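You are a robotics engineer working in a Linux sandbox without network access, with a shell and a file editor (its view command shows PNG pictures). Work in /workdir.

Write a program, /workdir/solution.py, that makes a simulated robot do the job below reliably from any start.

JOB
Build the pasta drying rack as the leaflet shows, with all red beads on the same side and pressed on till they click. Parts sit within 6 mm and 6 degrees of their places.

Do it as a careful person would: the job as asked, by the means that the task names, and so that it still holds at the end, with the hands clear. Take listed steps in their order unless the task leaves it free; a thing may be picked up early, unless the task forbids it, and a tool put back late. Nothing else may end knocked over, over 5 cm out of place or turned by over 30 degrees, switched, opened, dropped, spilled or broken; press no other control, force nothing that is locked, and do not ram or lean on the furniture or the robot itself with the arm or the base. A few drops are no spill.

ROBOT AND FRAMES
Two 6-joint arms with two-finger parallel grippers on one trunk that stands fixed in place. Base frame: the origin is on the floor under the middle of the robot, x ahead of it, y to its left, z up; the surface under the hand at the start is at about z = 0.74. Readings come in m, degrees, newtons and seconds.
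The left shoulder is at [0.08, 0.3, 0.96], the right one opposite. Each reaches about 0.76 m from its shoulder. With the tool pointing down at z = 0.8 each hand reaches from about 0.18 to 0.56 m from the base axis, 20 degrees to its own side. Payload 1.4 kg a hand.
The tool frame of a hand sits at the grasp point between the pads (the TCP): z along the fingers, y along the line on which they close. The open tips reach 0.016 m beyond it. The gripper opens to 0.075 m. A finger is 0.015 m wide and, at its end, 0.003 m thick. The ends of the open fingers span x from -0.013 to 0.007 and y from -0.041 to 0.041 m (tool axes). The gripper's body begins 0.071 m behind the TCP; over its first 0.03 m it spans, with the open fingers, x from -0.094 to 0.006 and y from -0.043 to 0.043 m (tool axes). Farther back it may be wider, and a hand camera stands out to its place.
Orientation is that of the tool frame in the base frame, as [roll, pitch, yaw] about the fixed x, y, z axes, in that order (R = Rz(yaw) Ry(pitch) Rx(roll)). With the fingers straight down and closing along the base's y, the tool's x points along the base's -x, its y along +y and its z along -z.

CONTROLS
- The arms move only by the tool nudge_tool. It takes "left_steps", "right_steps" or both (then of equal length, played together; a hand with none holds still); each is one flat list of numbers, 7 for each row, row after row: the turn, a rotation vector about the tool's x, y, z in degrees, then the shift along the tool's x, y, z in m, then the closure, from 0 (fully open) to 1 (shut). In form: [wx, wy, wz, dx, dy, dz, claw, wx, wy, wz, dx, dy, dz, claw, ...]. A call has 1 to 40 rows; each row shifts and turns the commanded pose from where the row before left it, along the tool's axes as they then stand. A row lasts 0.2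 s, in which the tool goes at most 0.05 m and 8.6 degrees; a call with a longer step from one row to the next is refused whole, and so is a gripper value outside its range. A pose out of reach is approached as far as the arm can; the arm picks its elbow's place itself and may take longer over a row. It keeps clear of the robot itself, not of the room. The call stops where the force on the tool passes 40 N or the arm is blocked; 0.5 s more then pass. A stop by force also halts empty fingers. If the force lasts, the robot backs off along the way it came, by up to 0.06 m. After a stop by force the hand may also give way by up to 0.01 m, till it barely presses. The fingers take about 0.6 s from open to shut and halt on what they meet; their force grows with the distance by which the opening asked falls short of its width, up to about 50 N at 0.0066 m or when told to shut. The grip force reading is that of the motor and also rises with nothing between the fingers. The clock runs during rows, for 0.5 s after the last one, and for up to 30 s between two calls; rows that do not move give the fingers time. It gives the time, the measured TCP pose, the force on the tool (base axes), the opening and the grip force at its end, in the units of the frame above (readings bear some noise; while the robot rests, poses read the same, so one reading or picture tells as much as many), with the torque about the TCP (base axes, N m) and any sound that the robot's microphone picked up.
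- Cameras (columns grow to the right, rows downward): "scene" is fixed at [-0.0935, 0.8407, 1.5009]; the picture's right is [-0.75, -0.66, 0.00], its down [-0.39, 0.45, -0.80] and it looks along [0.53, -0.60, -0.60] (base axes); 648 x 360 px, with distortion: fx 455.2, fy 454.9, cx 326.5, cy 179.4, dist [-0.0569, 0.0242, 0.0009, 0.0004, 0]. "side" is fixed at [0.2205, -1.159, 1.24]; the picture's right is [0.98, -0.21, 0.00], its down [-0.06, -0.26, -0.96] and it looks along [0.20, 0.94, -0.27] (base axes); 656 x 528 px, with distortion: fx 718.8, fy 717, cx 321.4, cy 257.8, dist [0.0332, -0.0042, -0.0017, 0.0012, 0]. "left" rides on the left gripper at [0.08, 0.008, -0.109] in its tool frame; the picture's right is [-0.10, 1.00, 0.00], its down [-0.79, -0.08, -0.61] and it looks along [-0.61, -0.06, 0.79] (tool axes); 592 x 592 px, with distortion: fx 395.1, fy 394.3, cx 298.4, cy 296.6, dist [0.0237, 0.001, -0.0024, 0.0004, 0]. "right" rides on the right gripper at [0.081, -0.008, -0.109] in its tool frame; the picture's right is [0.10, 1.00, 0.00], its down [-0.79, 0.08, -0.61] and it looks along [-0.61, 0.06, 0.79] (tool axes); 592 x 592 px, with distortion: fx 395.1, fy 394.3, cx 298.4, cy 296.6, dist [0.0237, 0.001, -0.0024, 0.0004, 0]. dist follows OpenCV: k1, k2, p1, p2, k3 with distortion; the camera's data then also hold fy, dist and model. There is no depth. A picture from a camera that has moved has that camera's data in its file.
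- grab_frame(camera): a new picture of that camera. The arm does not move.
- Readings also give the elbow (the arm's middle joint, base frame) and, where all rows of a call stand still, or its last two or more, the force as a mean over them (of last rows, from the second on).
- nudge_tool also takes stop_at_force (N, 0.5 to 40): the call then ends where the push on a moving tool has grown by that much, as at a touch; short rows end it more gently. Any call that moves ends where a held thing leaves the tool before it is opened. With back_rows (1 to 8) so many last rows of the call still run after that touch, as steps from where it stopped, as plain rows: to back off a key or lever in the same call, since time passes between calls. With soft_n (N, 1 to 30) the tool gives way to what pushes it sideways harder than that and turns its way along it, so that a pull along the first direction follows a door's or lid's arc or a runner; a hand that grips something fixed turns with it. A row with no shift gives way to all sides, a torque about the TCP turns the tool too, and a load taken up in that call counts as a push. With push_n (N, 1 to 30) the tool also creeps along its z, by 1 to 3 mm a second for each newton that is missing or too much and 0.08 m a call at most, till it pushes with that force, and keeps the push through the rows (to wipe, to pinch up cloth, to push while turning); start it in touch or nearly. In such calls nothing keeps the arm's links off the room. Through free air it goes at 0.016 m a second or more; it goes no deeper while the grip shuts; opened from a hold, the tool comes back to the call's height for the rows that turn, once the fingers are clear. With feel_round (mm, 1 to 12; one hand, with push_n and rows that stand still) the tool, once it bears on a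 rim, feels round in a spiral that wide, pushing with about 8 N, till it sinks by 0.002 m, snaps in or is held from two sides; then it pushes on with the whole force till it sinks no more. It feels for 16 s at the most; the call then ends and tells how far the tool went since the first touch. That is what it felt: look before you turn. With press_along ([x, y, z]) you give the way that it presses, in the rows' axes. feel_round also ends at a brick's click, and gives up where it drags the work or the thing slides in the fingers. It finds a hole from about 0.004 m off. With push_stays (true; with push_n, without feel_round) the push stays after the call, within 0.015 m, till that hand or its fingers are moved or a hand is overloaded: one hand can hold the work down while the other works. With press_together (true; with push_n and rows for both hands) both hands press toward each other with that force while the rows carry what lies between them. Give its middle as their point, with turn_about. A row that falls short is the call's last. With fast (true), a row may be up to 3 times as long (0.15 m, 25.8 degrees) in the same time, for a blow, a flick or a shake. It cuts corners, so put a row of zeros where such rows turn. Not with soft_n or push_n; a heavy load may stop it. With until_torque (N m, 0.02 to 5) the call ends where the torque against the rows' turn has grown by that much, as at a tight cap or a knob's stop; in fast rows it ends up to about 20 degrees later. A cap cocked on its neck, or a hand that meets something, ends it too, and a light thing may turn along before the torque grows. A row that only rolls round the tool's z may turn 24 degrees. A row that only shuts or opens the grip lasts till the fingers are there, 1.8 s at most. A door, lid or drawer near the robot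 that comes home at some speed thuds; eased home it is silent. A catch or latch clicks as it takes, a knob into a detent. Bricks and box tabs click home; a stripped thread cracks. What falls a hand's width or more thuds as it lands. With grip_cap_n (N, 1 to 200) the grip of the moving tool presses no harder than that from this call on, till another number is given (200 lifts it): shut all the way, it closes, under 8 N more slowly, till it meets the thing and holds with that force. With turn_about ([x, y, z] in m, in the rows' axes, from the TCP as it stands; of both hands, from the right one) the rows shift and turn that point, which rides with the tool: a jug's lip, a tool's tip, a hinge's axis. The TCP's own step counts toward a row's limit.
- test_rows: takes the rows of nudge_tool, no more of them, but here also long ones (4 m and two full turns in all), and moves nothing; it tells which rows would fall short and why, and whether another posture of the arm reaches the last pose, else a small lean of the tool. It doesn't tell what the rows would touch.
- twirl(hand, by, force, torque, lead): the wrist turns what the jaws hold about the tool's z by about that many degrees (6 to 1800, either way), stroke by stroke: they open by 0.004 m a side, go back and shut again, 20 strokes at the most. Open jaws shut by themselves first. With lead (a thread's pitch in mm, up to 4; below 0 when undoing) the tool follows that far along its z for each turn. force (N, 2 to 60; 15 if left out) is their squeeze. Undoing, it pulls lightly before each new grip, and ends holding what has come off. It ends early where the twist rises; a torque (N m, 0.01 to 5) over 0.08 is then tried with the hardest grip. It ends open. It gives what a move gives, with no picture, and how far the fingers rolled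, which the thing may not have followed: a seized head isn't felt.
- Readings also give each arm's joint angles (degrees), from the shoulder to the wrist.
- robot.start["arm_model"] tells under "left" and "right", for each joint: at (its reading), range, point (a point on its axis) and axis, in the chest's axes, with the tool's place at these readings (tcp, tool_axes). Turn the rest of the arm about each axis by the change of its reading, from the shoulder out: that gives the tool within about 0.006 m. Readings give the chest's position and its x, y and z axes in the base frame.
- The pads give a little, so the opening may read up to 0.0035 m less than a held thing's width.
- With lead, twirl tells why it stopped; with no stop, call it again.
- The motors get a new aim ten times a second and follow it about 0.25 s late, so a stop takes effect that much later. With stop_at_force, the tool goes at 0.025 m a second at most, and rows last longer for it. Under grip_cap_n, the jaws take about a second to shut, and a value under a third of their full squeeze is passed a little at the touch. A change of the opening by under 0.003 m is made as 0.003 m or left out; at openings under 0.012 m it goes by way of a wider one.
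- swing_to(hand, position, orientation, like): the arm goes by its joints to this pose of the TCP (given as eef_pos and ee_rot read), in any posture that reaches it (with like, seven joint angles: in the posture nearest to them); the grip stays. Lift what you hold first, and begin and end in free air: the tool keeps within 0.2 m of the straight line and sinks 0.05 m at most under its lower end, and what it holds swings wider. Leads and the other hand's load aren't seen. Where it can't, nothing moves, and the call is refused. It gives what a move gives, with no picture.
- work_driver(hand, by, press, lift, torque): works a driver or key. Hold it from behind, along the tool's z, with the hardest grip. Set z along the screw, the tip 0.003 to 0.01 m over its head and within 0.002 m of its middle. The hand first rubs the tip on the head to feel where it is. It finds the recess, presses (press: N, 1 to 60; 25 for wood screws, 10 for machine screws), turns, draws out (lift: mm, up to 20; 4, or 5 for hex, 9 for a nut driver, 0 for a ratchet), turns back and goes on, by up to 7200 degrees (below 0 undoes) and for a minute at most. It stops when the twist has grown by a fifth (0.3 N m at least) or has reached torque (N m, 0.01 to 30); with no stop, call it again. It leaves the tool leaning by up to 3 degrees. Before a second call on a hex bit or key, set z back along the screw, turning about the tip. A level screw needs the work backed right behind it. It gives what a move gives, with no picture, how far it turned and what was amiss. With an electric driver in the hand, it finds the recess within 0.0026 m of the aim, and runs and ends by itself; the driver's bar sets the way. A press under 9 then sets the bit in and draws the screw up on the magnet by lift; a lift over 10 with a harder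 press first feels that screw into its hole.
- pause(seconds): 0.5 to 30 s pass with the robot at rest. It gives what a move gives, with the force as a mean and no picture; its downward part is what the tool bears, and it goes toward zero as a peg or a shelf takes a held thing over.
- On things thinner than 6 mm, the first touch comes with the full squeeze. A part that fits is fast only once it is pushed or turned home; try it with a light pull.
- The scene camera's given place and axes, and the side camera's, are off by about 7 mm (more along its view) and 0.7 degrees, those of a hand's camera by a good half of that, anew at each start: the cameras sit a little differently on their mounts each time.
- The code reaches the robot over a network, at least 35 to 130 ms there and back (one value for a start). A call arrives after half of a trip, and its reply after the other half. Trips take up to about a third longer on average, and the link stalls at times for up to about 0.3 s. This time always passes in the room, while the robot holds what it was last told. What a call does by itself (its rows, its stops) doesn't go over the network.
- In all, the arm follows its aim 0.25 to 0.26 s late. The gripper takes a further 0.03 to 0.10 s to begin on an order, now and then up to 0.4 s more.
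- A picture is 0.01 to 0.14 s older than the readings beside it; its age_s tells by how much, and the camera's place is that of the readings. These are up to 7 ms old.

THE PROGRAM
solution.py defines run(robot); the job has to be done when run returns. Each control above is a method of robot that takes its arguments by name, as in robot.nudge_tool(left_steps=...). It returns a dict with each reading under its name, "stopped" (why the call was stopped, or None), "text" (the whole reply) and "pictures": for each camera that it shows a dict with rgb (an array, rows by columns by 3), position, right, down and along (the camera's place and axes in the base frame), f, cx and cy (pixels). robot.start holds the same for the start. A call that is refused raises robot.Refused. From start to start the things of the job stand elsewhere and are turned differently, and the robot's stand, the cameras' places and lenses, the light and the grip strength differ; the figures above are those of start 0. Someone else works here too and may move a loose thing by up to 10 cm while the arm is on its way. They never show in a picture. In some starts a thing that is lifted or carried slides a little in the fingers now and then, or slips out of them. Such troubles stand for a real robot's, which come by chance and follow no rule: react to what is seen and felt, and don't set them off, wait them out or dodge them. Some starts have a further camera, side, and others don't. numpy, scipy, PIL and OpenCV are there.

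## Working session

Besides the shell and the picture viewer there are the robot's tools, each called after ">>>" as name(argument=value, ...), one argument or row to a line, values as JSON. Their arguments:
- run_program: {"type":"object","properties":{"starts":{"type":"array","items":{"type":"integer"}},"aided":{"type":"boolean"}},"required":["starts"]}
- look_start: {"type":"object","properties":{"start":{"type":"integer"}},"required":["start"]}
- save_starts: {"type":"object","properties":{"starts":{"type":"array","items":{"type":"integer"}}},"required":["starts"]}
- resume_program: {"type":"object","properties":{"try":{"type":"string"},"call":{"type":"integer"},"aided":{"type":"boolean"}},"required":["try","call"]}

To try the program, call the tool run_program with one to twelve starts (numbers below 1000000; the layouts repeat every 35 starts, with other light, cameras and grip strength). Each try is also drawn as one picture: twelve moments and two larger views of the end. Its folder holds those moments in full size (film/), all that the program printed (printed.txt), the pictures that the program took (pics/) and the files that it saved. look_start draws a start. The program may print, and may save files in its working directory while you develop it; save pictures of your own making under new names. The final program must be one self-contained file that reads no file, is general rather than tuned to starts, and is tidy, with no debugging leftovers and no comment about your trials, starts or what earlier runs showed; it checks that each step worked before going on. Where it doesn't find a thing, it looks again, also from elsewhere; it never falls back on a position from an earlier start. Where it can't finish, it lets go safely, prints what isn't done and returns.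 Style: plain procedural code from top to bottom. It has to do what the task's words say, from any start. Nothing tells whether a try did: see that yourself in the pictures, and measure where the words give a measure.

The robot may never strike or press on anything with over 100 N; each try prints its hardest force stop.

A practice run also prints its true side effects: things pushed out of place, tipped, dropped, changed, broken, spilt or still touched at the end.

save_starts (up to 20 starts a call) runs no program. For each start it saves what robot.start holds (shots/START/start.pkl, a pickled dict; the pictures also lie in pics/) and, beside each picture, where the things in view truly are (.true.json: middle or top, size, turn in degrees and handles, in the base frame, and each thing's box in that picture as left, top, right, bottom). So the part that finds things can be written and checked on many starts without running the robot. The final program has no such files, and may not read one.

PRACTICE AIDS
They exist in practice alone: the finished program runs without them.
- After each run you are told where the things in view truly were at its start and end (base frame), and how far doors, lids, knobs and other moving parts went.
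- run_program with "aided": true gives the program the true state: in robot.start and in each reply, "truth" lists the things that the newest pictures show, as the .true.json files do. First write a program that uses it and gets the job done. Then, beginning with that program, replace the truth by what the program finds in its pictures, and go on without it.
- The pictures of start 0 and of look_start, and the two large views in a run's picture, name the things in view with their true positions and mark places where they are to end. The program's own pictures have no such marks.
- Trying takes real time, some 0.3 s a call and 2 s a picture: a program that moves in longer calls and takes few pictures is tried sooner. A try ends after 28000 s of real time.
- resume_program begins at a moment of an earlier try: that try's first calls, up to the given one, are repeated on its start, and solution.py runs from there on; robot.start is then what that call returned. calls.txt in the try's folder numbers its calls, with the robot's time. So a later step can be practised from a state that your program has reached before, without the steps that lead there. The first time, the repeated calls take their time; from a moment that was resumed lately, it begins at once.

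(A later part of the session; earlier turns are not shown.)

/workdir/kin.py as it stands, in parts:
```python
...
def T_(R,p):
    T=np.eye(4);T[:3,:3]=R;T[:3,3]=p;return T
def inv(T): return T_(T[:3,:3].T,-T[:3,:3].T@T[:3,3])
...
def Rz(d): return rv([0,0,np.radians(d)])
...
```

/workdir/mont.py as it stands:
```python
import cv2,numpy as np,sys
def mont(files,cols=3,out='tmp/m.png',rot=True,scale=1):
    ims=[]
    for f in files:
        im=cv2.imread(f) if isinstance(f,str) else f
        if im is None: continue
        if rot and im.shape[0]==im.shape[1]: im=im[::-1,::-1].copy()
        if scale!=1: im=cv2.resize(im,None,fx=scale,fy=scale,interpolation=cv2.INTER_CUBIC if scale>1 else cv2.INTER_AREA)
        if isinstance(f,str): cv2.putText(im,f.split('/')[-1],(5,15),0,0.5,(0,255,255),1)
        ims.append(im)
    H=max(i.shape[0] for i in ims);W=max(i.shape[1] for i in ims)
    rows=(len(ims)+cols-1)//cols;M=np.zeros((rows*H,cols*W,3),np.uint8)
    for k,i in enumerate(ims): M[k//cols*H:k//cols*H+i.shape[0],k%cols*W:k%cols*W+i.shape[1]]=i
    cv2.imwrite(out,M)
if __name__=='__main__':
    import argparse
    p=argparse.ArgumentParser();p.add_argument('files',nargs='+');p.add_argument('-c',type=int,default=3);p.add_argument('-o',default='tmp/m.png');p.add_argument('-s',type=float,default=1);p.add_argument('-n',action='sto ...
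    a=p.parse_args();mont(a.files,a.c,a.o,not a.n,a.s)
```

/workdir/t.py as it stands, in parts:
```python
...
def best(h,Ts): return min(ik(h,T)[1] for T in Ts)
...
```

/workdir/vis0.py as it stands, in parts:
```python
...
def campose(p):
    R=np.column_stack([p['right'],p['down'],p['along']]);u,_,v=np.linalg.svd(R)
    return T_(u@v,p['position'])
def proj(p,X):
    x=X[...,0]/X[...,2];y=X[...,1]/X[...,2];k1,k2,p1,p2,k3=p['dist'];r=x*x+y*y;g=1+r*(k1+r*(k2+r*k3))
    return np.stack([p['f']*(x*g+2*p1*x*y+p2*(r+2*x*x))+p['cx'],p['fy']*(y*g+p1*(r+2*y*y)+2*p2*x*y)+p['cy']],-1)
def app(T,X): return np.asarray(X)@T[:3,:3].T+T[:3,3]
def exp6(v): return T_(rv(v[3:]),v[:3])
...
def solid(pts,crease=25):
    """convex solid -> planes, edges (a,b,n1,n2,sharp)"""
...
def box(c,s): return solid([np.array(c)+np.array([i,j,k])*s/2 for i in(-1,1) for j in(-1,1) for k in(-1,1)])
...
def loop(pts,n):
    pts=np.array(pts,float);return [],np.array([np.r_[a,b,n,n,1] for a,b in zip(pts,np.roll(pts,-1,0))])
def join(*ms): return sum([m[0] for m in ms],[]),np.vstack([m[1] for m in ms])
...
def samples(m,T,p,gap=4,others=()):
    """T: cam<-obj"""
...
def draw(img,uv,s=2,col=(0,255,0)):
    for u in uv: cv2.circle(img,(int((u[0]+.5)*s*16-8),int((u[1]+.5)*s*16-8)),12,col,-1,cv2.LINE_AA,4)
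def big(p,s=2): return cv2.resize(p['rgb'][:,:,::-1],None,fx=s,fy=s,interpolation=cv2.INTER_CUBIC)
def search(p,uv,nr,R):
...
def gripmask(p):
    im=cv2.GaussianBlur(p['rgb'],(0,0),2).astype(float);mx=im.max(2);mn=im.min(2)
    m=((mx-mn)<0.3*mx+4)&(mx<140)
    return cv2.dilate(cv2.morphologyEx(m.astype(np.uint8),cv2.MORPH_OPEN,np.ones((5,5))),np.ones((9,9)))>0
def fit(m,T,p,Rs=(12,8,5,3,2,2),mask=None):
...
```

>>> run_program(
  starts=[3,20,22],
  aided=true,
)

```text
start 3: the program ran to its end; ended at 442 s after 264 calls; force stops 0; side effects: none; picture: runs/011_start3/film.png
truly, at the start (base frame, m): pasta rack foot middle [0.563, 0.044, 0.766], turned -96.0 degrees; flour tray middle [0.511, 0.496, 0.749], turned 32.0 degrees; rack upright middle [0.565, 0.327, 0.867], turned -60.0 degrees; rack upright middle [0.597, 0.272, 0.867], turned -60.0 degrees; drying rod middle [0.498, -0.193, 0.763], turned -91.0 degrees; drying rod middle [0.497, -0.233, 0.763], turned -91.0 degrees; drying rod middle [0.496, -0.273, 0.763], turned -91.0 degrees; drying rod middle [0.495, -0.313, 0.763], turned -91.0 degrees; drying rod middle [0.495, -0.353, 0.763], turned -91.0 degrees; drying rod middle [0.494, -0.393, 0.763], turned -91.0 degrees; end bead middle [0.412, 0.268, 0.757], turned 172.0 degrees; end bead middle [0.405, 0.214, 0.757], turned 172.0 degrees; end bead middle [0.398, 0.161, 0.757], turned 172.0 degrees; end bead middle [0.391, 0.107, 0.757], turned 172.0 degrees; end bead middle [0.384, 0.054, 0.757], turned 172.0 degrees; end bead middle [0.378, 0.0, 0.757], turned -7.0 degrees
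truly, at the end (base frame, m): pasta rack foot middle [0.563, 0.044, 0.766], turned -96.0 degrees; flour tray middle [0.511, 0.496, 0.749], turned 32.0 degrees; rack upright middle [0.565, 0.327, 0.867], turned -60.0 degrees; rack upright middle [0.597, 0.272, 0.867], turned -60.0 degrees; drying rod middle [0.498, -0.193, 0.763], turned -91.0 degrees; drying rod middle [0.497, -0.233, 0.763], turned -91.0 degrees; drying rod middle [0.496, -0.273, 0.763], turned -91.0 degrees; drying rod middle [0.495, -0.313, 0.763], turned -91.0 degrees; drying rod middle [0.495, -0.353, 0.763], turned -91.0 degrees; drying rod middle [0.494, -0.393, 0.763], turned -91.0 degrees; end bead middle [0.412, 0.268, 0.757], turned 172.0 degrees; end bead middle [0.405, 0.214, 0.757], turned 172.0 degrees; end bead middle [0.398, 0.161, 0.757], turned 172.0 degrees; end bead middle [0.391, 0.107, 0.757], turned 172.0 degrees; end bead middle [0.384, 0.054, 0.757], turned 172.0 degrees; end bead middle [0.378, 0.0, 0.757], turned -7.0 degrees
-3.7] 0.0749 None 381.7
snap 108
left to [0.5257 0.0782 1.0336] err [-4.8193  8.7955  3.4024] [ 1.5  0.3 -0.1] F [-5.5, 4.0, -2.3] 0.0749 None 382.8
snap 109
left to [0.5208 0.0974 1.057 ] err [  0.0656  -1.1178 -13.8124] [ 0.3  2.3 -0.7] F [6.5, -3.5, 2.9] 0.0749 None 384.1
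snap 110
left to [0.512  0.1025 1.0186] err [ 0.9219 -0.774  13.0597] [-2.7 -2.1  0.7] F [-1.3, 1.9, 0.4] 0.0749 None 385.5
snap 111
left to [0.4886 0.1687 1.0183] err [ 1.2328  1.638  -9.2771] [ 1.8  1.  -0.8] F [5.6, -1.7, 3.6] 0.0749 None 389.1
snap 112
left to [ 0.3207 -0.0175  1.1467] err [ 1.0171  0.0382 -3.2252] [ 1.   0.4 -0.6] F [2.6, -0.4, 3.0] 0.0749 None 392.8
left to [0.4069 0.063  0.8702] err [-2.359  -4.4053  6.3598] [-0.  -0.2 -1.7] F [0.3, 0.0, 2.3] 0.0749 None 396.4
snap 113
left to [0.4226 0.0685 0.8861] err [-2.2564  1.559  -0.4939] [ 1.1 -1.2 -0.3] F [-3.0, 1.3, -0.3] 0.0749 None 399.6
snap 114
left to [0.4653 0.0775 0.97  ] err [-0.247   1.7621  5.7499] [ 0.  -1.3  1. ] F [-5.6, 3.0, -2.9] 0.0749 None 405.1
snap 115
left to [0.4818 0.0765 0.9957] err [ -6.8825   4.4271 -11.6909] [2.1 2.1 1. ] F [-2.5, 0.6, -2.1] 0.0749 None 406.2
snap 116
left to [0.4405 0.0676 0.9772] err [ 7.7763  2.1319 -0.5972] [ 0.5 -1.5 -0.4] F [3.4, -0.5, 1.4] 0.0749 None 407.7
snap 117
left to [0.478  0.0666 0.9632] err [-8.4771  3.5915  2.5871] [-0.6  1.5  0.5] F [-6.3, 4.1, -2.4] 0.0749 None 409.1
snap 118
left to [0.5363 0.0597 0.8875] err [ 1.5338  1.7334 14.0219] [-1.9 -0.3  0.9] F [-0.5, 0.6, 1.6] 0.0749 None 413.8
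snap 119
left to [0.3614 0.0664 0.975 ] err [ 5.0855  0.8227 -1.7411] [ 1.2 -0.4 -0.4] F [3.1, -2.5, 0.8] 0.0749 None 424.1
snap 120
left to [0.4442 0.0722 0.8521] err [2.0464 0.8501 7.5371] [ 0.9 -0.9 -0.2] F [-0.7, 0.2, 1.5] 0.0749 None 427.9
snap 121
left to [0.4088 0.0751 0.9795] err [  0.7082   1.5546 -12.9828] [-0.3  1.7  0.9] F [-0.2, 0.2, -0.8] 0.0749 None 432.0
snap 122
left to [0.4037 0.0755 0.9703] err [-0.6331  1.0629 -1.0112] [-1.2  0.4  0.8] F [-2.0, 1.6, -1.8] 0.0749 None 433.1
snap 123
left to [0.4037 0.0755 0.9703] err [-0.5331  1.4629 -1.0112] [-1.1  0.3  0.7] F [-2.7, 2.0, -1.5] 0.0749 None 434.2
snap 124
left to [0.4214 0.0619 0.9762] err [-7.2633  7.1735 -3.3495] [ 0.6  1.6 -0.7] F [-2.2, 1.3, -0.2] 0.0749 None 435.4
snap 125
left to [0.3031 0.3779 1.1449] err [ 3.814  -2.171   9.5172] [ 0.8 -1.7 -1.4] F [0.3, -0.7, 0.7] 0.0749 None 439.2
left to [0.2322 0.4722 0.9662] err [-1.0267 -0.0267  5.2572] [ 0.5 -0.1  0.8] F [0.2, -0.2, 1.5] 0.0749 None 442.4

start 20: the program ran to its end; ended at 440 s after 264 calls; force stops 0; side effects: none; picture: runs/011_start20/film.png
truly, at the start (base frame, m): pasta rack foot middle [0.591, 0.06, 0.766], turned 88.0 degrees; flour tray middle [0.49, 0.554, 0.749], turned 116.0 degrees; rack upright middle [0.548, 0.344, 0.867], turned -99.0 degrees; rack upright middle [0.538, 0.281, 0.867], turned -99.0 degrees; drying rod middle [0.497, -0.146, 0.763], turned -88.0 degrees; drying rod middle [0.498, -0.186, 0.763], turned -88.0 degrees; drying rod middle [0.5, -0.226, 0.763], turned -88.0 degrees; drying rod middle [0.501, -0.266, 0.763], turned -88.0 degrees; drying rod middle [0.503, -0.306, 0.763], turned -88.0 degrees; drying rod middle [0.504, -0.346, 0.763], turned -88.0 degrees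; end bead middle [0.428, 0.212, 0.757], turned 176.0 degrees; end bead middle [0.425, 0.158, 0.757], turned 176.0 degrees; end bead middle [0.421, 0.104, 0.757], turned 176.0 degrees; end bead middle [0.418, 0.05, 0.757], turned 176.0 degrees; end bead middle [0.414, -0.004, 0.757], turned 176.0 degrees; end bead middle [0.412, -0.057, 0.757], turned -3.0 degrees
truly, at the end (base frame, m): pasta rack foot middle [0.591, 0.06, 0.766], turned 88.0 degrees; flour tray middle [0.49, 0.554, 0.749], turned 116.0 degrees; rack upright middle [0.548, 0.344, 0.867], turned -99.0 degrees; rack upright middle [0.538, 0.281, 0.867], turned -99.0 degrees; drying rod middle [0.497, -0.146, 0.763], turned -88.0 degrees; drying rod middle [0.498, -0.186, 0.763], turned -88.0 degrees; drying rod middle [0.5, -0.226, 0.763], turned -88.0 degrees; drying rod middle [0.501, -0.266, 0.763], turned -88.0 degrees; drying rod middle [0.503, -0.306, 0.763], turned -88.0 degrees; drying rod middle [0.504, -0.346, 0.763], turned -88.0 degrees; end bead middle [0.428, 0.212, 0.757], turned 176.0 degrees; end bead middle [0.425, 0.158, 0.757], turned 176.0 degrees; end bead middle [0.421, 0.104, 0.757], turned 176.0 degrees; end bead middle [0.418, 0.05, 0.757], turned 176.0 degrees; end bead middle [0.414, -0.004, 0.757], turned 176.0 degrees; end bead middle [0.412, -0.057, 0.757], turned -3.0 degrees
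0.2] 0.0749 None 374.6
snap 107
left to [0.4368 0.0385 0.9755] err [-1.4429 -1.534  -7.4062] [ 2.   1.1 -0.5] F [3.1, -2.6, 0.6] 0.0749 None 385.3
snap 108
left to [0.4342 0.035  0.9646] err [-0.2827 -1.7562  3.0648] [-0.4 -0.6 -0.6] F [-0.5, 2.0, -1.3] 0.0749 None 386.4
snap 109
left to [0.451  0.035  0.9771] err [-5.5204  2.8733 -2.9426] [1.  0.9 1.1] F [-1.3, 0.2, -0.3] 0.0749 None 387.6
snap 110
left to [0.451  0.035  0.9771] err [-5.5204  2.6733 -2.7426] [1.  0.9 1. ] F [-1.5, 1.1, 0.7] 0.0749 None 388.6
snap 111
left to [0.46   0.1354 0.9908] err [-1.1964  0.0758  3.4083] [ 0.5 -0.9  1.1] F [-5.8, 0.7, -2.5] 0.0749 None 392.9
snap 112
left to [0.5083 0.0384 0.9036] err [0.0656 1.3652 7.5197] [-0.9 -0.4 -0.8] F [-3.2, 3.5, -0.9] 0.0749 None 397.0
snap 113
left to [0.5023 0.1019 0.9244] err [-2.5025 -0.7618 -9.1585] [1.1 1.9 0.9] F [4.6, -2.8, 0.8] 0.0749 None 400.3
snap 114
left to [0.5664 0.0618 0.8745] err [ 1.953   6.9063 10.4857] [-0.3 -1.2  1.5] F [-6.9, 2.7, -2.0] 0.0749 None 405.6
snap 115
left to [0.5437 0.0648 0.8448] err [ 7.5448 -3.0272 16.0785] [-1.7 -2.2 -0.6] F [-2.3, 0.0, 0.1] 0.0749 None 406.6
snap 116
left to [0.5731 0.0819 0.8987] err [ -0.9857  -0.3159 -17.2182] [ 0.6  1.6 -0.8] F [2.7, -1.1, -0.9] 0.0749 None 407.8
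snap 117
left to [0.5736 0.0485 0.8687] err [-5.0687  2.8263  8.2035] [ 0.3  0.9 -0.7] F [-5.5, 3.2, -1.1] 0.0749 None 409.0
snap 118
left to [0.4725 0.0101 0.9471] err [ -1.2013   0.0931 -21.0777] [ 1.3  2.5 -0.8] F [0.6, 0.1, -1.8] 0.0749 None 414.7
snap 119
left to [0.4361 0.1301 0.901 ] err [-2.488  -1.6643 -6.1376] [0.6 1.4 0.8] F [2.6, -3.1, -0.7] 0.0749 None 419.7
snap 120
left to [0.5077 0.1416 0.9766] err [0.3179 1.1306 6.129 ] [ 1.1 -2.  -0.5] F [-5.8, -0.2, -2.8] 0.0749 None 424.8
snap 121
left to [0.408  0.1119 0.9638] err [-1.4761 -0.1272 -3.0217] [ 0.4  1.5 -0.4] F [3.2, -1.5, 1.1] 0.0749 None 428.3
snap 122
left to [0.3848 0.1065 0.9397] err [ 7.354  -1.6132 12.6793] [-0.6 -2.2  1.3] F [0.2, -0.7, 1.5] 0.0749 None 429.3
snap 123
left to [0.4304 0.1188 0.9631] err [-12.3601   0.4426  -3.151 ] [ 0.7  1.8 -1.1] F [-3.7, 1.7, -1.6] 0.0749 None 430.5
snap 124
left to [0.4132 0.1307 0.982 ] err [-1.9974 -5.2074 -8.6275] [-0.3  0.9 -0. ] F [-0.8, -0.9, -1.6] 0.0749 None 431.9
snap 125
left to [0.0988 0.177  0.9652] err [ 5.2461 -2.2645  2.561 ] [ 0.6 -2.2 -0.7] F [2.0, -1.8, 0.6] 0.0749 None 435.5
left to [0.2322 0.4722 0.9662] err [-5.0267 -9.3267 -3.0428] [-1.9  0.6  0.2] F [-1.7, -2.7, -2.0] 0.0749 None 439.7

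start 22: the program ran to its end; ended at 477 s after 265 calls; force stops 0; side effects: none; picture: runs/011_start22/film.png
truly, at the start (base frame, m): pasta rack foot middle [0.525, 0.003, 0.766], turned -96.0 degrees; flour tray middle [0.517, 0.459, 0.749], turned 45.0 degrees; rack upright middle [0.575, 0.274, 0.867], turned -91.0 degrees; rack upright middle [0.574, 0.21, 0.867], turned -91.0 degrees; drying rod middle [0.409, -0.217, 0.763], turned -69.0 degrees; drying rod middle [0.424, -0.254, 0.763], turned -69.0 degrees; drying rod middle [0.438, -0.292, 0.763], turned -69.0 degrees; drying rod middle [0.453, -0.329, 0.763], turned -69.0 degrees; drying rod middle [0.467, -0.366, 0.763], turned -69.0 degrees; drying rod middle [0.481, -0.404, 0.763], turned -69.0 degrees; end bead middle [0.362, 0.165, 0.757], turned 179.0 degrees; end bead middle [0.361, 0.111, 0.757], turned 179.0 degrees; end bead middle [0.36, 0.057, 0.757], turned 179.0 degrees; end bead middle [0.359, 0.003, 0.757], turned 179.0 degrees; end bead middle [0.358, -0.051, 0.757], turned 179.0 degrees; end bead middle [0.358, -0.105, 0.757], turned -1.0 degrees
truly, at the end (base frame, m): pasta rack foot middle [0.525, 0.003, 0.766], turned -96.0 degrees; flour tray middle [0.517, 0.459, 0.749], turned 45.0 degrees; rack upright middle [0.574, 0.258, 0.867], turned -79.0 degrees; rack upright middle [0.6, 0.187, 0.868], turned -78.0 degrees; drying rod middle [0.409, -0.217, 0.763], turned -69.0 degrees; drying rod middle [0.424, -0.254, 0.763], turned -69.0 degrees; drying rod middle [0.438, -0.292, 0.763], turned -69.0 degrees; drying rod middle [0.453, -0.329, 0.763], turned -69.0 degrees; drying rod middle [0.467, -0.366, 0.763], turned -69.0 degrees; drying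 rod middle [0.481, -0.404, 0.763], turned -69.0 degrees; end bead middle [0.362, 0.165, 0.757], turned 179.0 degrees; end bead middle [0.361, 0.111, 0.757], turned 179.0 degrees; end bead middle [0.36, 0.057, 0.757], turned 179.0 degrees; end bead middle [0.359, 0.003, 0.757], turned 179.0 degrees; end bead middle [0.358, -0.051, 0.757], turned 179.0 degrees; end bead middle [0.358, -0.105, 0.757], turned -1.0 degrees
751 None 413.8
snap 106
left to [0.408  0.1119 0.9638] err [ 0.0239  1.1728 -5.6217] [1.1 1.4 0.8] F [3.8, -2.8, 2.2] 0.0751 None 416.7
snap 107
left to [0.4576 0.0092 0.9083] err [0.8304 0.8937 4.9077] [-1.  -0.3 -0.7] F [-6.5, 5.4, -2.6] 0.0751 None 420.6
snap 108
left to [0.4312 0.0061 0.8857] err [ 7.4085 -2.6077  8.71  ] [-1.3 -2.5  1. ] F [0.5, -1.0, 1.9] 0.0751 None 421.7
snap 109
left to [ 0.4393 -0.0039  0.8983] err [-0.9115  4.9103 -3.8359] [ 0.7 -0.2 -0.6] F [-0.7, 1.0, 0.4] 0.0751 None 422.8
snap 110
left to [0.4753 0.0053 0.9332] err [-10.3356   4.6051 -23.8814] [2.4 3.1 0.9] F [1.2, -1.0, -1.0] 0.0751 None 424.0
snap 111
left to [0.3616 0.0349 0.8993] err [-0.4675  0.6536 -7.1178] [ 1.1  1.7 -1. ] F [2.9, -2.2, -0.4] 0.0751 None 429.6
snap 112
left to [0.397  0.1066 0.9664] err [ -3.7925   2.4061 -14.5467] [0.8 0.8 0.9] F [-0.9, 0.1, -2.9] 0.0751 None 438.1
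snap 113
left to [0.4314 0.0726 0.8827] err [-8.5918  7.3152 -2.617 ] [ 1.9  0.1 -0.6] F [-4.6, 2.1, -0.1] 0.0751 None 440.8
snap 114
left to [0.4087 0.0447 1.0384] err [  0.8559  -1.0335 -17.3705] [ 0.9  1.2 -1.1] F [-0.7, 0.2, -2.1] 0.0751 None 446.4
snap 115
left to [0.3985 0.0307 1.0491] err [  2.25     3.9168 -12.6088] [1.6 1.8 1.5] F [1.6, -0.3, 0.9] 0.0751 None 447.4
snap 116
left to [0.4252 0.0417 1.0388] err [-4.0347  3.9227 -5.2681] [1.  0.9 0.8] F [-3.9, 1.3, -2.7] 0.0751 None 448.5
snap 117
left to [0.4042 0.0438 1.0267] err [ 0.2719 -0.5113  0.6251] [-1.3  0.1  0.3] F [-4.4, 3.2, -2.9] 0.0751 None 449.8
snap 118
left to [0.4705 0.0089 0.892 ] err [0.6624 1.514  7.7283] [-1.6  0.2  0.6] F [0.7, -0.5, 2.1] 0.0751 None 456.4
snap 119
left to [0.4588 0.0615 0.8968] err [ -1.6334  -2.3108 -10.8463] [ 1.8  1.4 -1.4] F [3.7, -3.0, 0.8] 0.0751 None 460.5
snap 120
left to [0.4307 0.0875 0.97  ] err [-0.0924  2.2483  2.1438] [ 0.7 -1.8 -0.6] F [-4.6, 0.8, -2.0] 0.0751 None 463.9
snap 121
left to [0.3839 0.1089 0.9965] err [-0.2149 -0.0326 -5.1111] [-0.2  1.5  0.6] F [3.9, -2.4, 1.6] 0.0751 None 468.4
snap 122
left to [0.3827 0.114  1.0125] err [ 2.9273 -0.7384 -7.7621] [ 0.1 -0.2  0.7] F [0.2, -1.2, -1.0] 0.0751 None 469.5
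snap 123
left to [0.3922 0.1228 1.0053] err [-0.8856 -2.7028 -3.4298] [ 0.6  1.1 -1.7] F [2.1, -2.6, 1.1] 0.0751 None 470.8
snap 124
left to [0.3864 0.0859 1.023 ] err [ -3.1627   9.8488 -18.3415] [2.  2.  1.4] F [-1.2, -0.1, -1.9] 0.0751 None 472.1
snap 125
left to [0.2322 0.4722 0.9662] err [5.8733 7.2733 2.1572] [ 1.8 -0.1 -1.2] F [2.5, 2.0, 2.4] 0.0751 None 477.4
```

```bash
cd /workdir; cat > cal1.py <<'E'
from vis0 import *
from dev import pose,qread
from mont import mont
import pickle,sys
def foot_model(a):
    th,d,sx,sy,hx,hy,L,W,bev=a
    plate=solid([[i*(L-b),j*(W-b),z] for i in(-1,1) for j in(-1,1) for b,z in((0,0),(0,th-bev),(bev,th))],crease=60)
    ms=[plate]
    for s in(-1,1):
        ms+=[box([s*d,0,(th+.052)/2],np.array([2*sx,2*sy,.052-th])),loop([[s*d+i*hx,j*hy,.052] for i,j in((1,1),(1,-1),(-1,-1),(-1,1))],[0,0,1])]
    return join(*ms)
def coarse(m,T,p,mask,R=60):
    im=cv2.GaussianBlur(np.sqrt(p['rgb'].astype(np.float32)+10)*10,(0,0),1.5)
    gx=cv2.Sobel(im,cv2.CV_32F,1,0)/8;gy=cv2.Sobel(im,cv2.CV_32F,0,1)/8
    G=[]
    for a in np.arange(8)*np.pi/8:
        g=np.linalg.norm(gx*np.cos(a)+gy*np.sin(a),axis=2)-np.linalg.norm(-gx*np.sin(a)+gy*np.cos(a),axis=2)
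        g=np.clip(g,0,4);g[mask]=0.7
        G.append(np.pad(cv2.GaussianBlur(g,(0,0),1.5),R+40,constant_values=0.7))
    G=np.array(G);X,uv,nr,_,_=samples(m,T,p,gap=8);best=(-1,)
    k=np.round(np.arctan2(nr[:,1],nr[:,0])/np.pi*8).astype(int)%8
    c=uv.mean(0)
    for roll in(-.06,-.03,0,.03,.06):
      for sc in(.96,1,1.04):
        u=c+sc*(uv-c)@np.array([[np.cos(roll),np.sin(roll)],[-np.sin(roll),np.cos(roll)]]);ui=np.round(u).astype(int).clip(-35,625)+40
        S=sum(G[kk,y:y+2*R+1:2,x:x+2*R+1:2] for kk,(x,y) in zip(k,ui))
        j,i=np.unravel_index(S.argmax(),S.shape)
        if S.max()>best[0]: best=(S.max(),u+[2*i-R,2*j-R])
    s=least_squares(lambda v:np.r_[(proj(p,app(T@exp6(v),X))-best[1]).ravel(),v[3:]*300],np.zeros(6),x_scale=[.001]*3+[.01]*3)
    return T@exp6(s.x)
A0=np.array([.014,.106,.018,.026,.0105,.0175,.135,.075,.002])
if __name__=='__main__':
  for s in sys.argv[1:]:
    L=pickle.load(open(f'runs/011_start{s}/log.pkl','rb'));m=foot_model(A0);out=[];ims=[]
    W={'3':T_(Rz(-96),[.563,.044,.74]),'20':T_(Rz(88),[.591,.06,.74]),'22':T_(Rz(-96),[.525,.003,.74])}[s]
    for i,l in enumerate(L):
        p=l['pic'];mask=gripmask(p);T0=inv(campose(p))@W
        T=coarse(m,T0,p,mask);T,q=fit(m,T,p,(8,5,3,2,2),mask);p.pop('lin')
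        out.append((T,q))
        if i%21==0:
            im=big(p,1);draw(im,samples(m,T,p)[1],1);ims.append(im)
    print(s,np.array([o[1] for o in out]).round(1))
    pickle.dump((W,out),open(f'tmp/fit{s}.pkl','wb'));mont(ims,3,out=f'tmp/m{s}.png',scale=.8)
E
(python3 cal1.py 3 & python3 cal1.py 20; wait); python3 cal1.py 22
```

```text
20 [0.6 0.7 0.7 0.7 0.7 0.7 0.7 0.6 0.6 0.7 0.6 0.6 0.5 0.6 0.6 0.6 0.6 0.6 0.6 0.6 0.6 0.6 0.6 0.8 0.7 0.7 0.7 0.6 0.6 0.6 0.7 0.6 0.7 0.7 0.7 0.7 0.6 0.7 0.6
 0.6 0.6 0.6 0.8 0.6 0.6 0.5 0.6 0.5 0.6 0.6 0.6 0.7 0.5 0.6 0.6 0.5 0.7 0.6 0.7 0.6 0.6 0.5 0.6 0.5 0.7 0.6 0.6 0.6 0.6 0.7 0.5 0.5 0.6 0.7 0.7 0.6 0.6 0.5
 0.6 0.6 0.7 0.7 0.7 0.7 0.6 0.5 0.6 0.6 0.5 0.5 0.5 0.6 0.7 0.6 0.6 0.6 0.5 0.6 0.5 0.6 0.7 0.5 0.5 0.5 0.6 0.5 0.6 0.7 0.6 0.6 0.6 0.6 0.7 0.3 0.5 0.7 0.7
 0.7 0.7 0.5 0.5 0.6 0.6 0.5 0.6 0.5]
3 [0.5 0.7 0.7 0.8 0.8 0.8 0.8 0.6 0.6 0.7 0.7 0.6 0.6 0.6 0.6 0.6 0.6 0.7 0.7 0.7 0.7 0.6 0.7 0.6 0.7 0.7 0.7 0.7 0.8 0.7 0.7 0.6 0.6 0.6 0.5 0.6 0.7 0.7 0.6
 0.6 0.6 0.7 0.7 0.6 0.7 0.6 0.6 0.6 0.6 0.6 0.6 0.7 0.5 0.6 0.6 0.6 0.6 0.6 0.7 0.6 0.6 0.6 0.6 0.6 0.7 0.6 0.6 0.6 0.6 0.6 0.7 0.7 0.7 0.6 0.6 0.6 0.5 0.7
 0.7 0.6 0.7 0.7 0.7 0.7 0.5 0.7 0.5 0.5 0.5 0.5 0.4 0.6 0.7 0.7 0.7 0.6 0.7 0.7 0.7 0.7 0.7 0.7 0.6 0.7 0.7 0.6 0.6 0.5 0.7 0.7 0.7 0.8 0.5 0.6 0.6 0.7 0.6
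 0.6 0.6 0.6 0.7 0.5 0.7 0.7 0.7 0.7]
22 [0.6 0.7 0.7 0.6 0.6 0.6 0.5 0.6 0.7 0.8 0.7 0.7 0.7 0.7 0.6 0.7 0.7 0.7 0.8 0.7 0.7 0.6 0.6 0.6 0.7 0.5 0.7 0.6 0.7 0.6 0.6 0.7 0.8 0.8 0.7 0.6 0.7 0.7 0.7
 0.7 0.7 0.7 0.6 0.7 0.7 0.5 0.6 0.6 0.5 0.6 0.6 0.7 0.7 0.7 0.6 0.6 0.6 0.7 0.6 0.7 0.7 0.7 0.7 0.7 0.5 0.5 0.5 0.5 0.5 0.5 0.5 0.6 0.6 0.6 0.5 0.6 0.5 0.6
 0.6 0.5 0.7 0.7 0.7 0.6 0.7 0.7 0.6 0.5 0.5 0.6 0.5 0.5 0.7 0.7 0.6 0.6 0.6 0.6 0.6 0.6 0.5 0.6 0.6 0.6 0.5 0.7 0.6 0.6 0.5 0.5 0.5 0.5 0.6 0.6 0.5 0.6 0.6
 0.6 0.6 0.6 0.5 0.6 0.7 0.7 0.7 0.7]
```

View /workdir/tmp/m3.png

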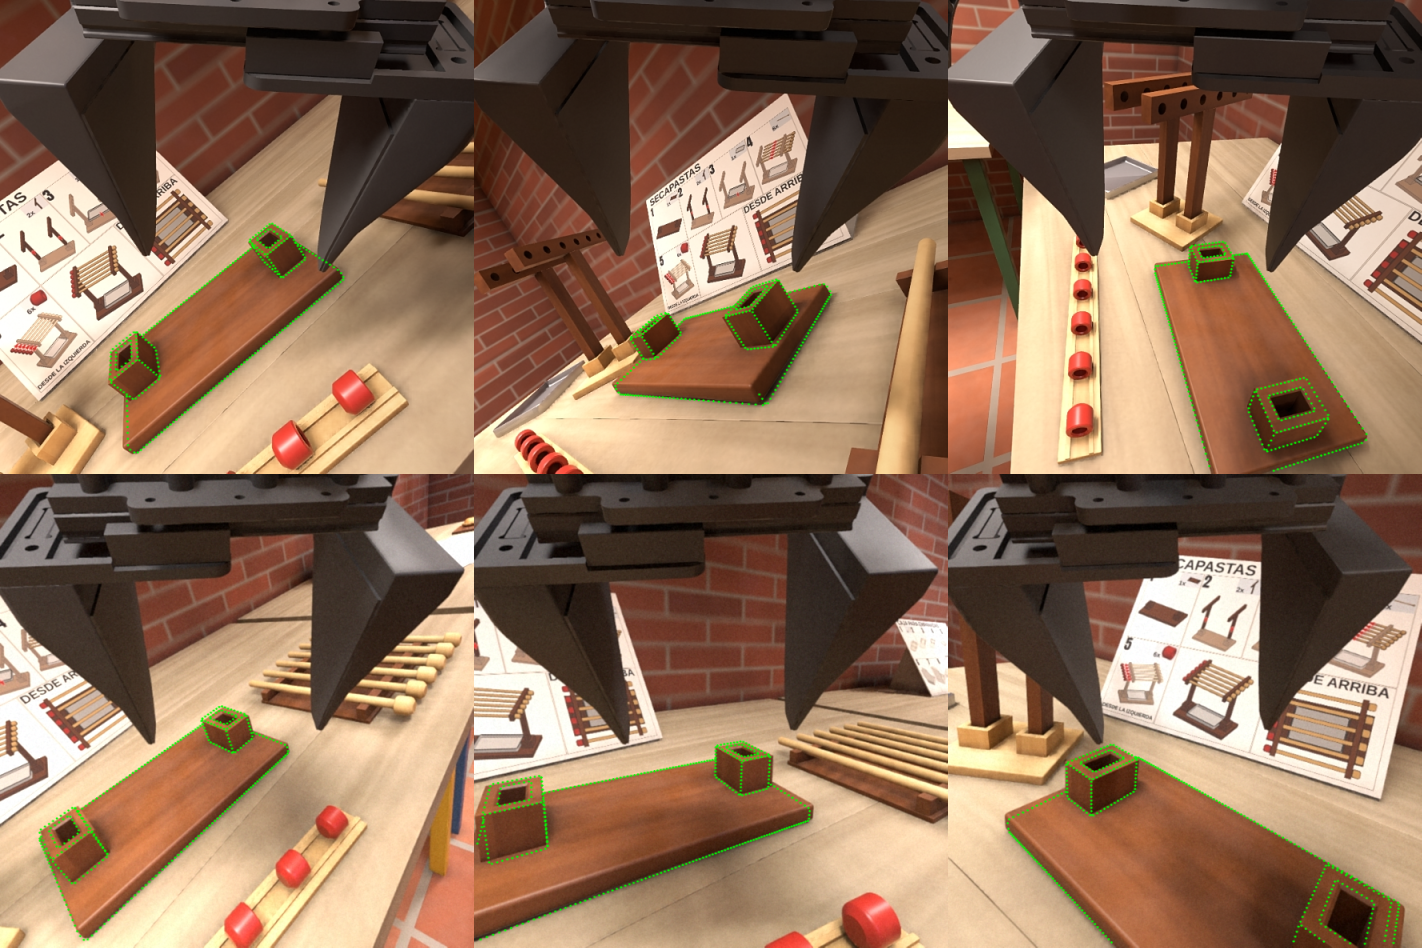

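```bash
cd /workdir; cat > bundle.py <<'E'
from vis0 import *
def bundle(build,a,free,views,Rs=(4,3,2,2,1.5,1.5),verbose=True):
    """views: list of [pic,T,mask]; refines a[free] and all T"""
    a=a.copy()
    for R in Rs:
        m=build(a);E=m[1];dE=[]
        for k in free:
            b=a.copy();b[k]+=1e-5;F=build(b)[1];F=np.vstack([F[:,:6],F[:,[3,4,5,0,1,2]]])
            from scipy.spatial import cKDTree
            dE.append((F[cKDTree(F).query(E[:,:6])[1]]-E[:,:6])/1e-5)
        dE=np.array(dE).clip(-3,3)
        for it in range(2):
            H=np.eye(len(free))*1e2;g0=np.zeros(len(free));st=[];qs=[]
            for v in views:
                p,T,mask=v
                X,uv,nr,e,t=samples(m,T,p)
                ok=~mask[uv[:,1].astype(int),uv[:,0].astype(int)];X,uv,nr,e,t=X[ok],uv[ok],nr[ok],e[ok],t[ok]
                if len(X)<20: st.append(None);continue
                d,g=search(p,uv,nr,R);w=(np.minimum(g,8)/8)**2/(1+(d/(R/4))**2)
                qs.append(np.mean((abs(d)<.5)&(g>0)))
                D=np.stack([((proj(p,app(T,X+1e-6*u))-uv)*nr).sum(1)/1e-6 for u in np.eye(3)],1)
                J=np.c_[D,np.cross(X,D)]
                Ja=np.einsum('knj,nj->nk',dE[:,e,:3]*(1-t)[:,None]+dE[:,e,3:]*t[:,None],D)
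                A=np.linalg.inv(J.T@(J*w[:,None])+np.diag([1e3]*3+[1e2]*3));B=J.T@(Ja*w[:,None]);b=J.T@(w*d)
                H+=Ja.T@(Ja*w[:,None])-B.T@A@B;g0+=Ja.T@(w*d)-B.T@A@b;st.append((A,B,b))
            da=np.linalg.solve(H,g0)*(it==1)
            for v,s in zip(views,st):
                if s: v[1]=v[1]@exp6(s[0]@(s[2]-s[1]@da))
            a[free]+=da
        if verbose: print(R,(a*1000).round(2),np.mean(qs).round(3))
    return a
E
cat > t.py <<'E'
from cal1 import *
from bundle import bundle
views=[]
for s in ['3','20','22']:
    L=pickle.load(open(f'runs/011_start{s}/log.pkl','rb'));W,out=pickle.load(open(f'tmp/fit{s}.pkl','rb'))
    views+=[[l['pic'],o[0],gripmask(l['pic'])] for l,o in list(zip(L,out))[::4] if o[1]>.55]
    del L
print(len(views))
a=bundle(foot_model,A0,[0,1,2,3,4,5,7,8],views,Rs=(4,4,4,3,3,3,2,2,2,2,1.5,1.5))
m=foot_model(a);ims=[]
for p,T,_ in views[1:40:13]:
    u=proj(p,app(T,np.array([[a[1],0,.035],[-a[1],0,.035]])));k=np.argmin(app(T,np.array([[a[1],0,.035],[-a[1],0,.035]]))[:,2])
    im=big(p,4);draw(im,samples(m,T,p)[1],4);x,y=(u[k]*4).astype(int).clip(250,2110);ims.append(im[y-250:y+250,x-250:x+250])
mont(ims,3)
E
python3 t.py
```

```text
75
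4 [ 15.89 105.86  18.71  26.04   9.97  16.94 135.    74.47   1.95] 0.542
4 [ 17.11 105.75  19.11  26.14   9.84  16.78 135.    74.1    1.46] 0.595
4 [ 17.86 105.7   19.29  26.24   9.82  16.69 135.    73.89   1.  ] 0.643
3 [ 18.09 105.66  19.34  26.29   9.85  16.69 135.    73.84   1.01] 0.71
3 [ 18.18 105.63  19.35  26.31   9.87  16.67 135.    73.81   1.05] 0.723
3 [ 18.23 105.61  19.36  26.31   9.88  16.65 135.    73.79   1.08] 0.724
2 [ 18.22 105.6   19.36  26.33   9.92  16.71 135.    73.79   1.12] 0.729
2 [ 18.23 105.59  19.36  26.34   9.94  16.75 135.    73.79   1.15] 0.731
2 [ 18.23 105.58  19.36  26.34   9.96  16.78 135.    73.79   1.16] 0.734
2 [ 18.23 105.57  19.36  26.34   9.97  16.8  135.    73.79   1.18] 0.736
1.5 [ 18.23 105.57  19.36  26.35  10.    16.81 135.    73.78   1.19] 0.739
1.5 [ 18.23 105.56  19.36  26.35  10.02  16.82 135.    73.77   1.19] 0.741
```

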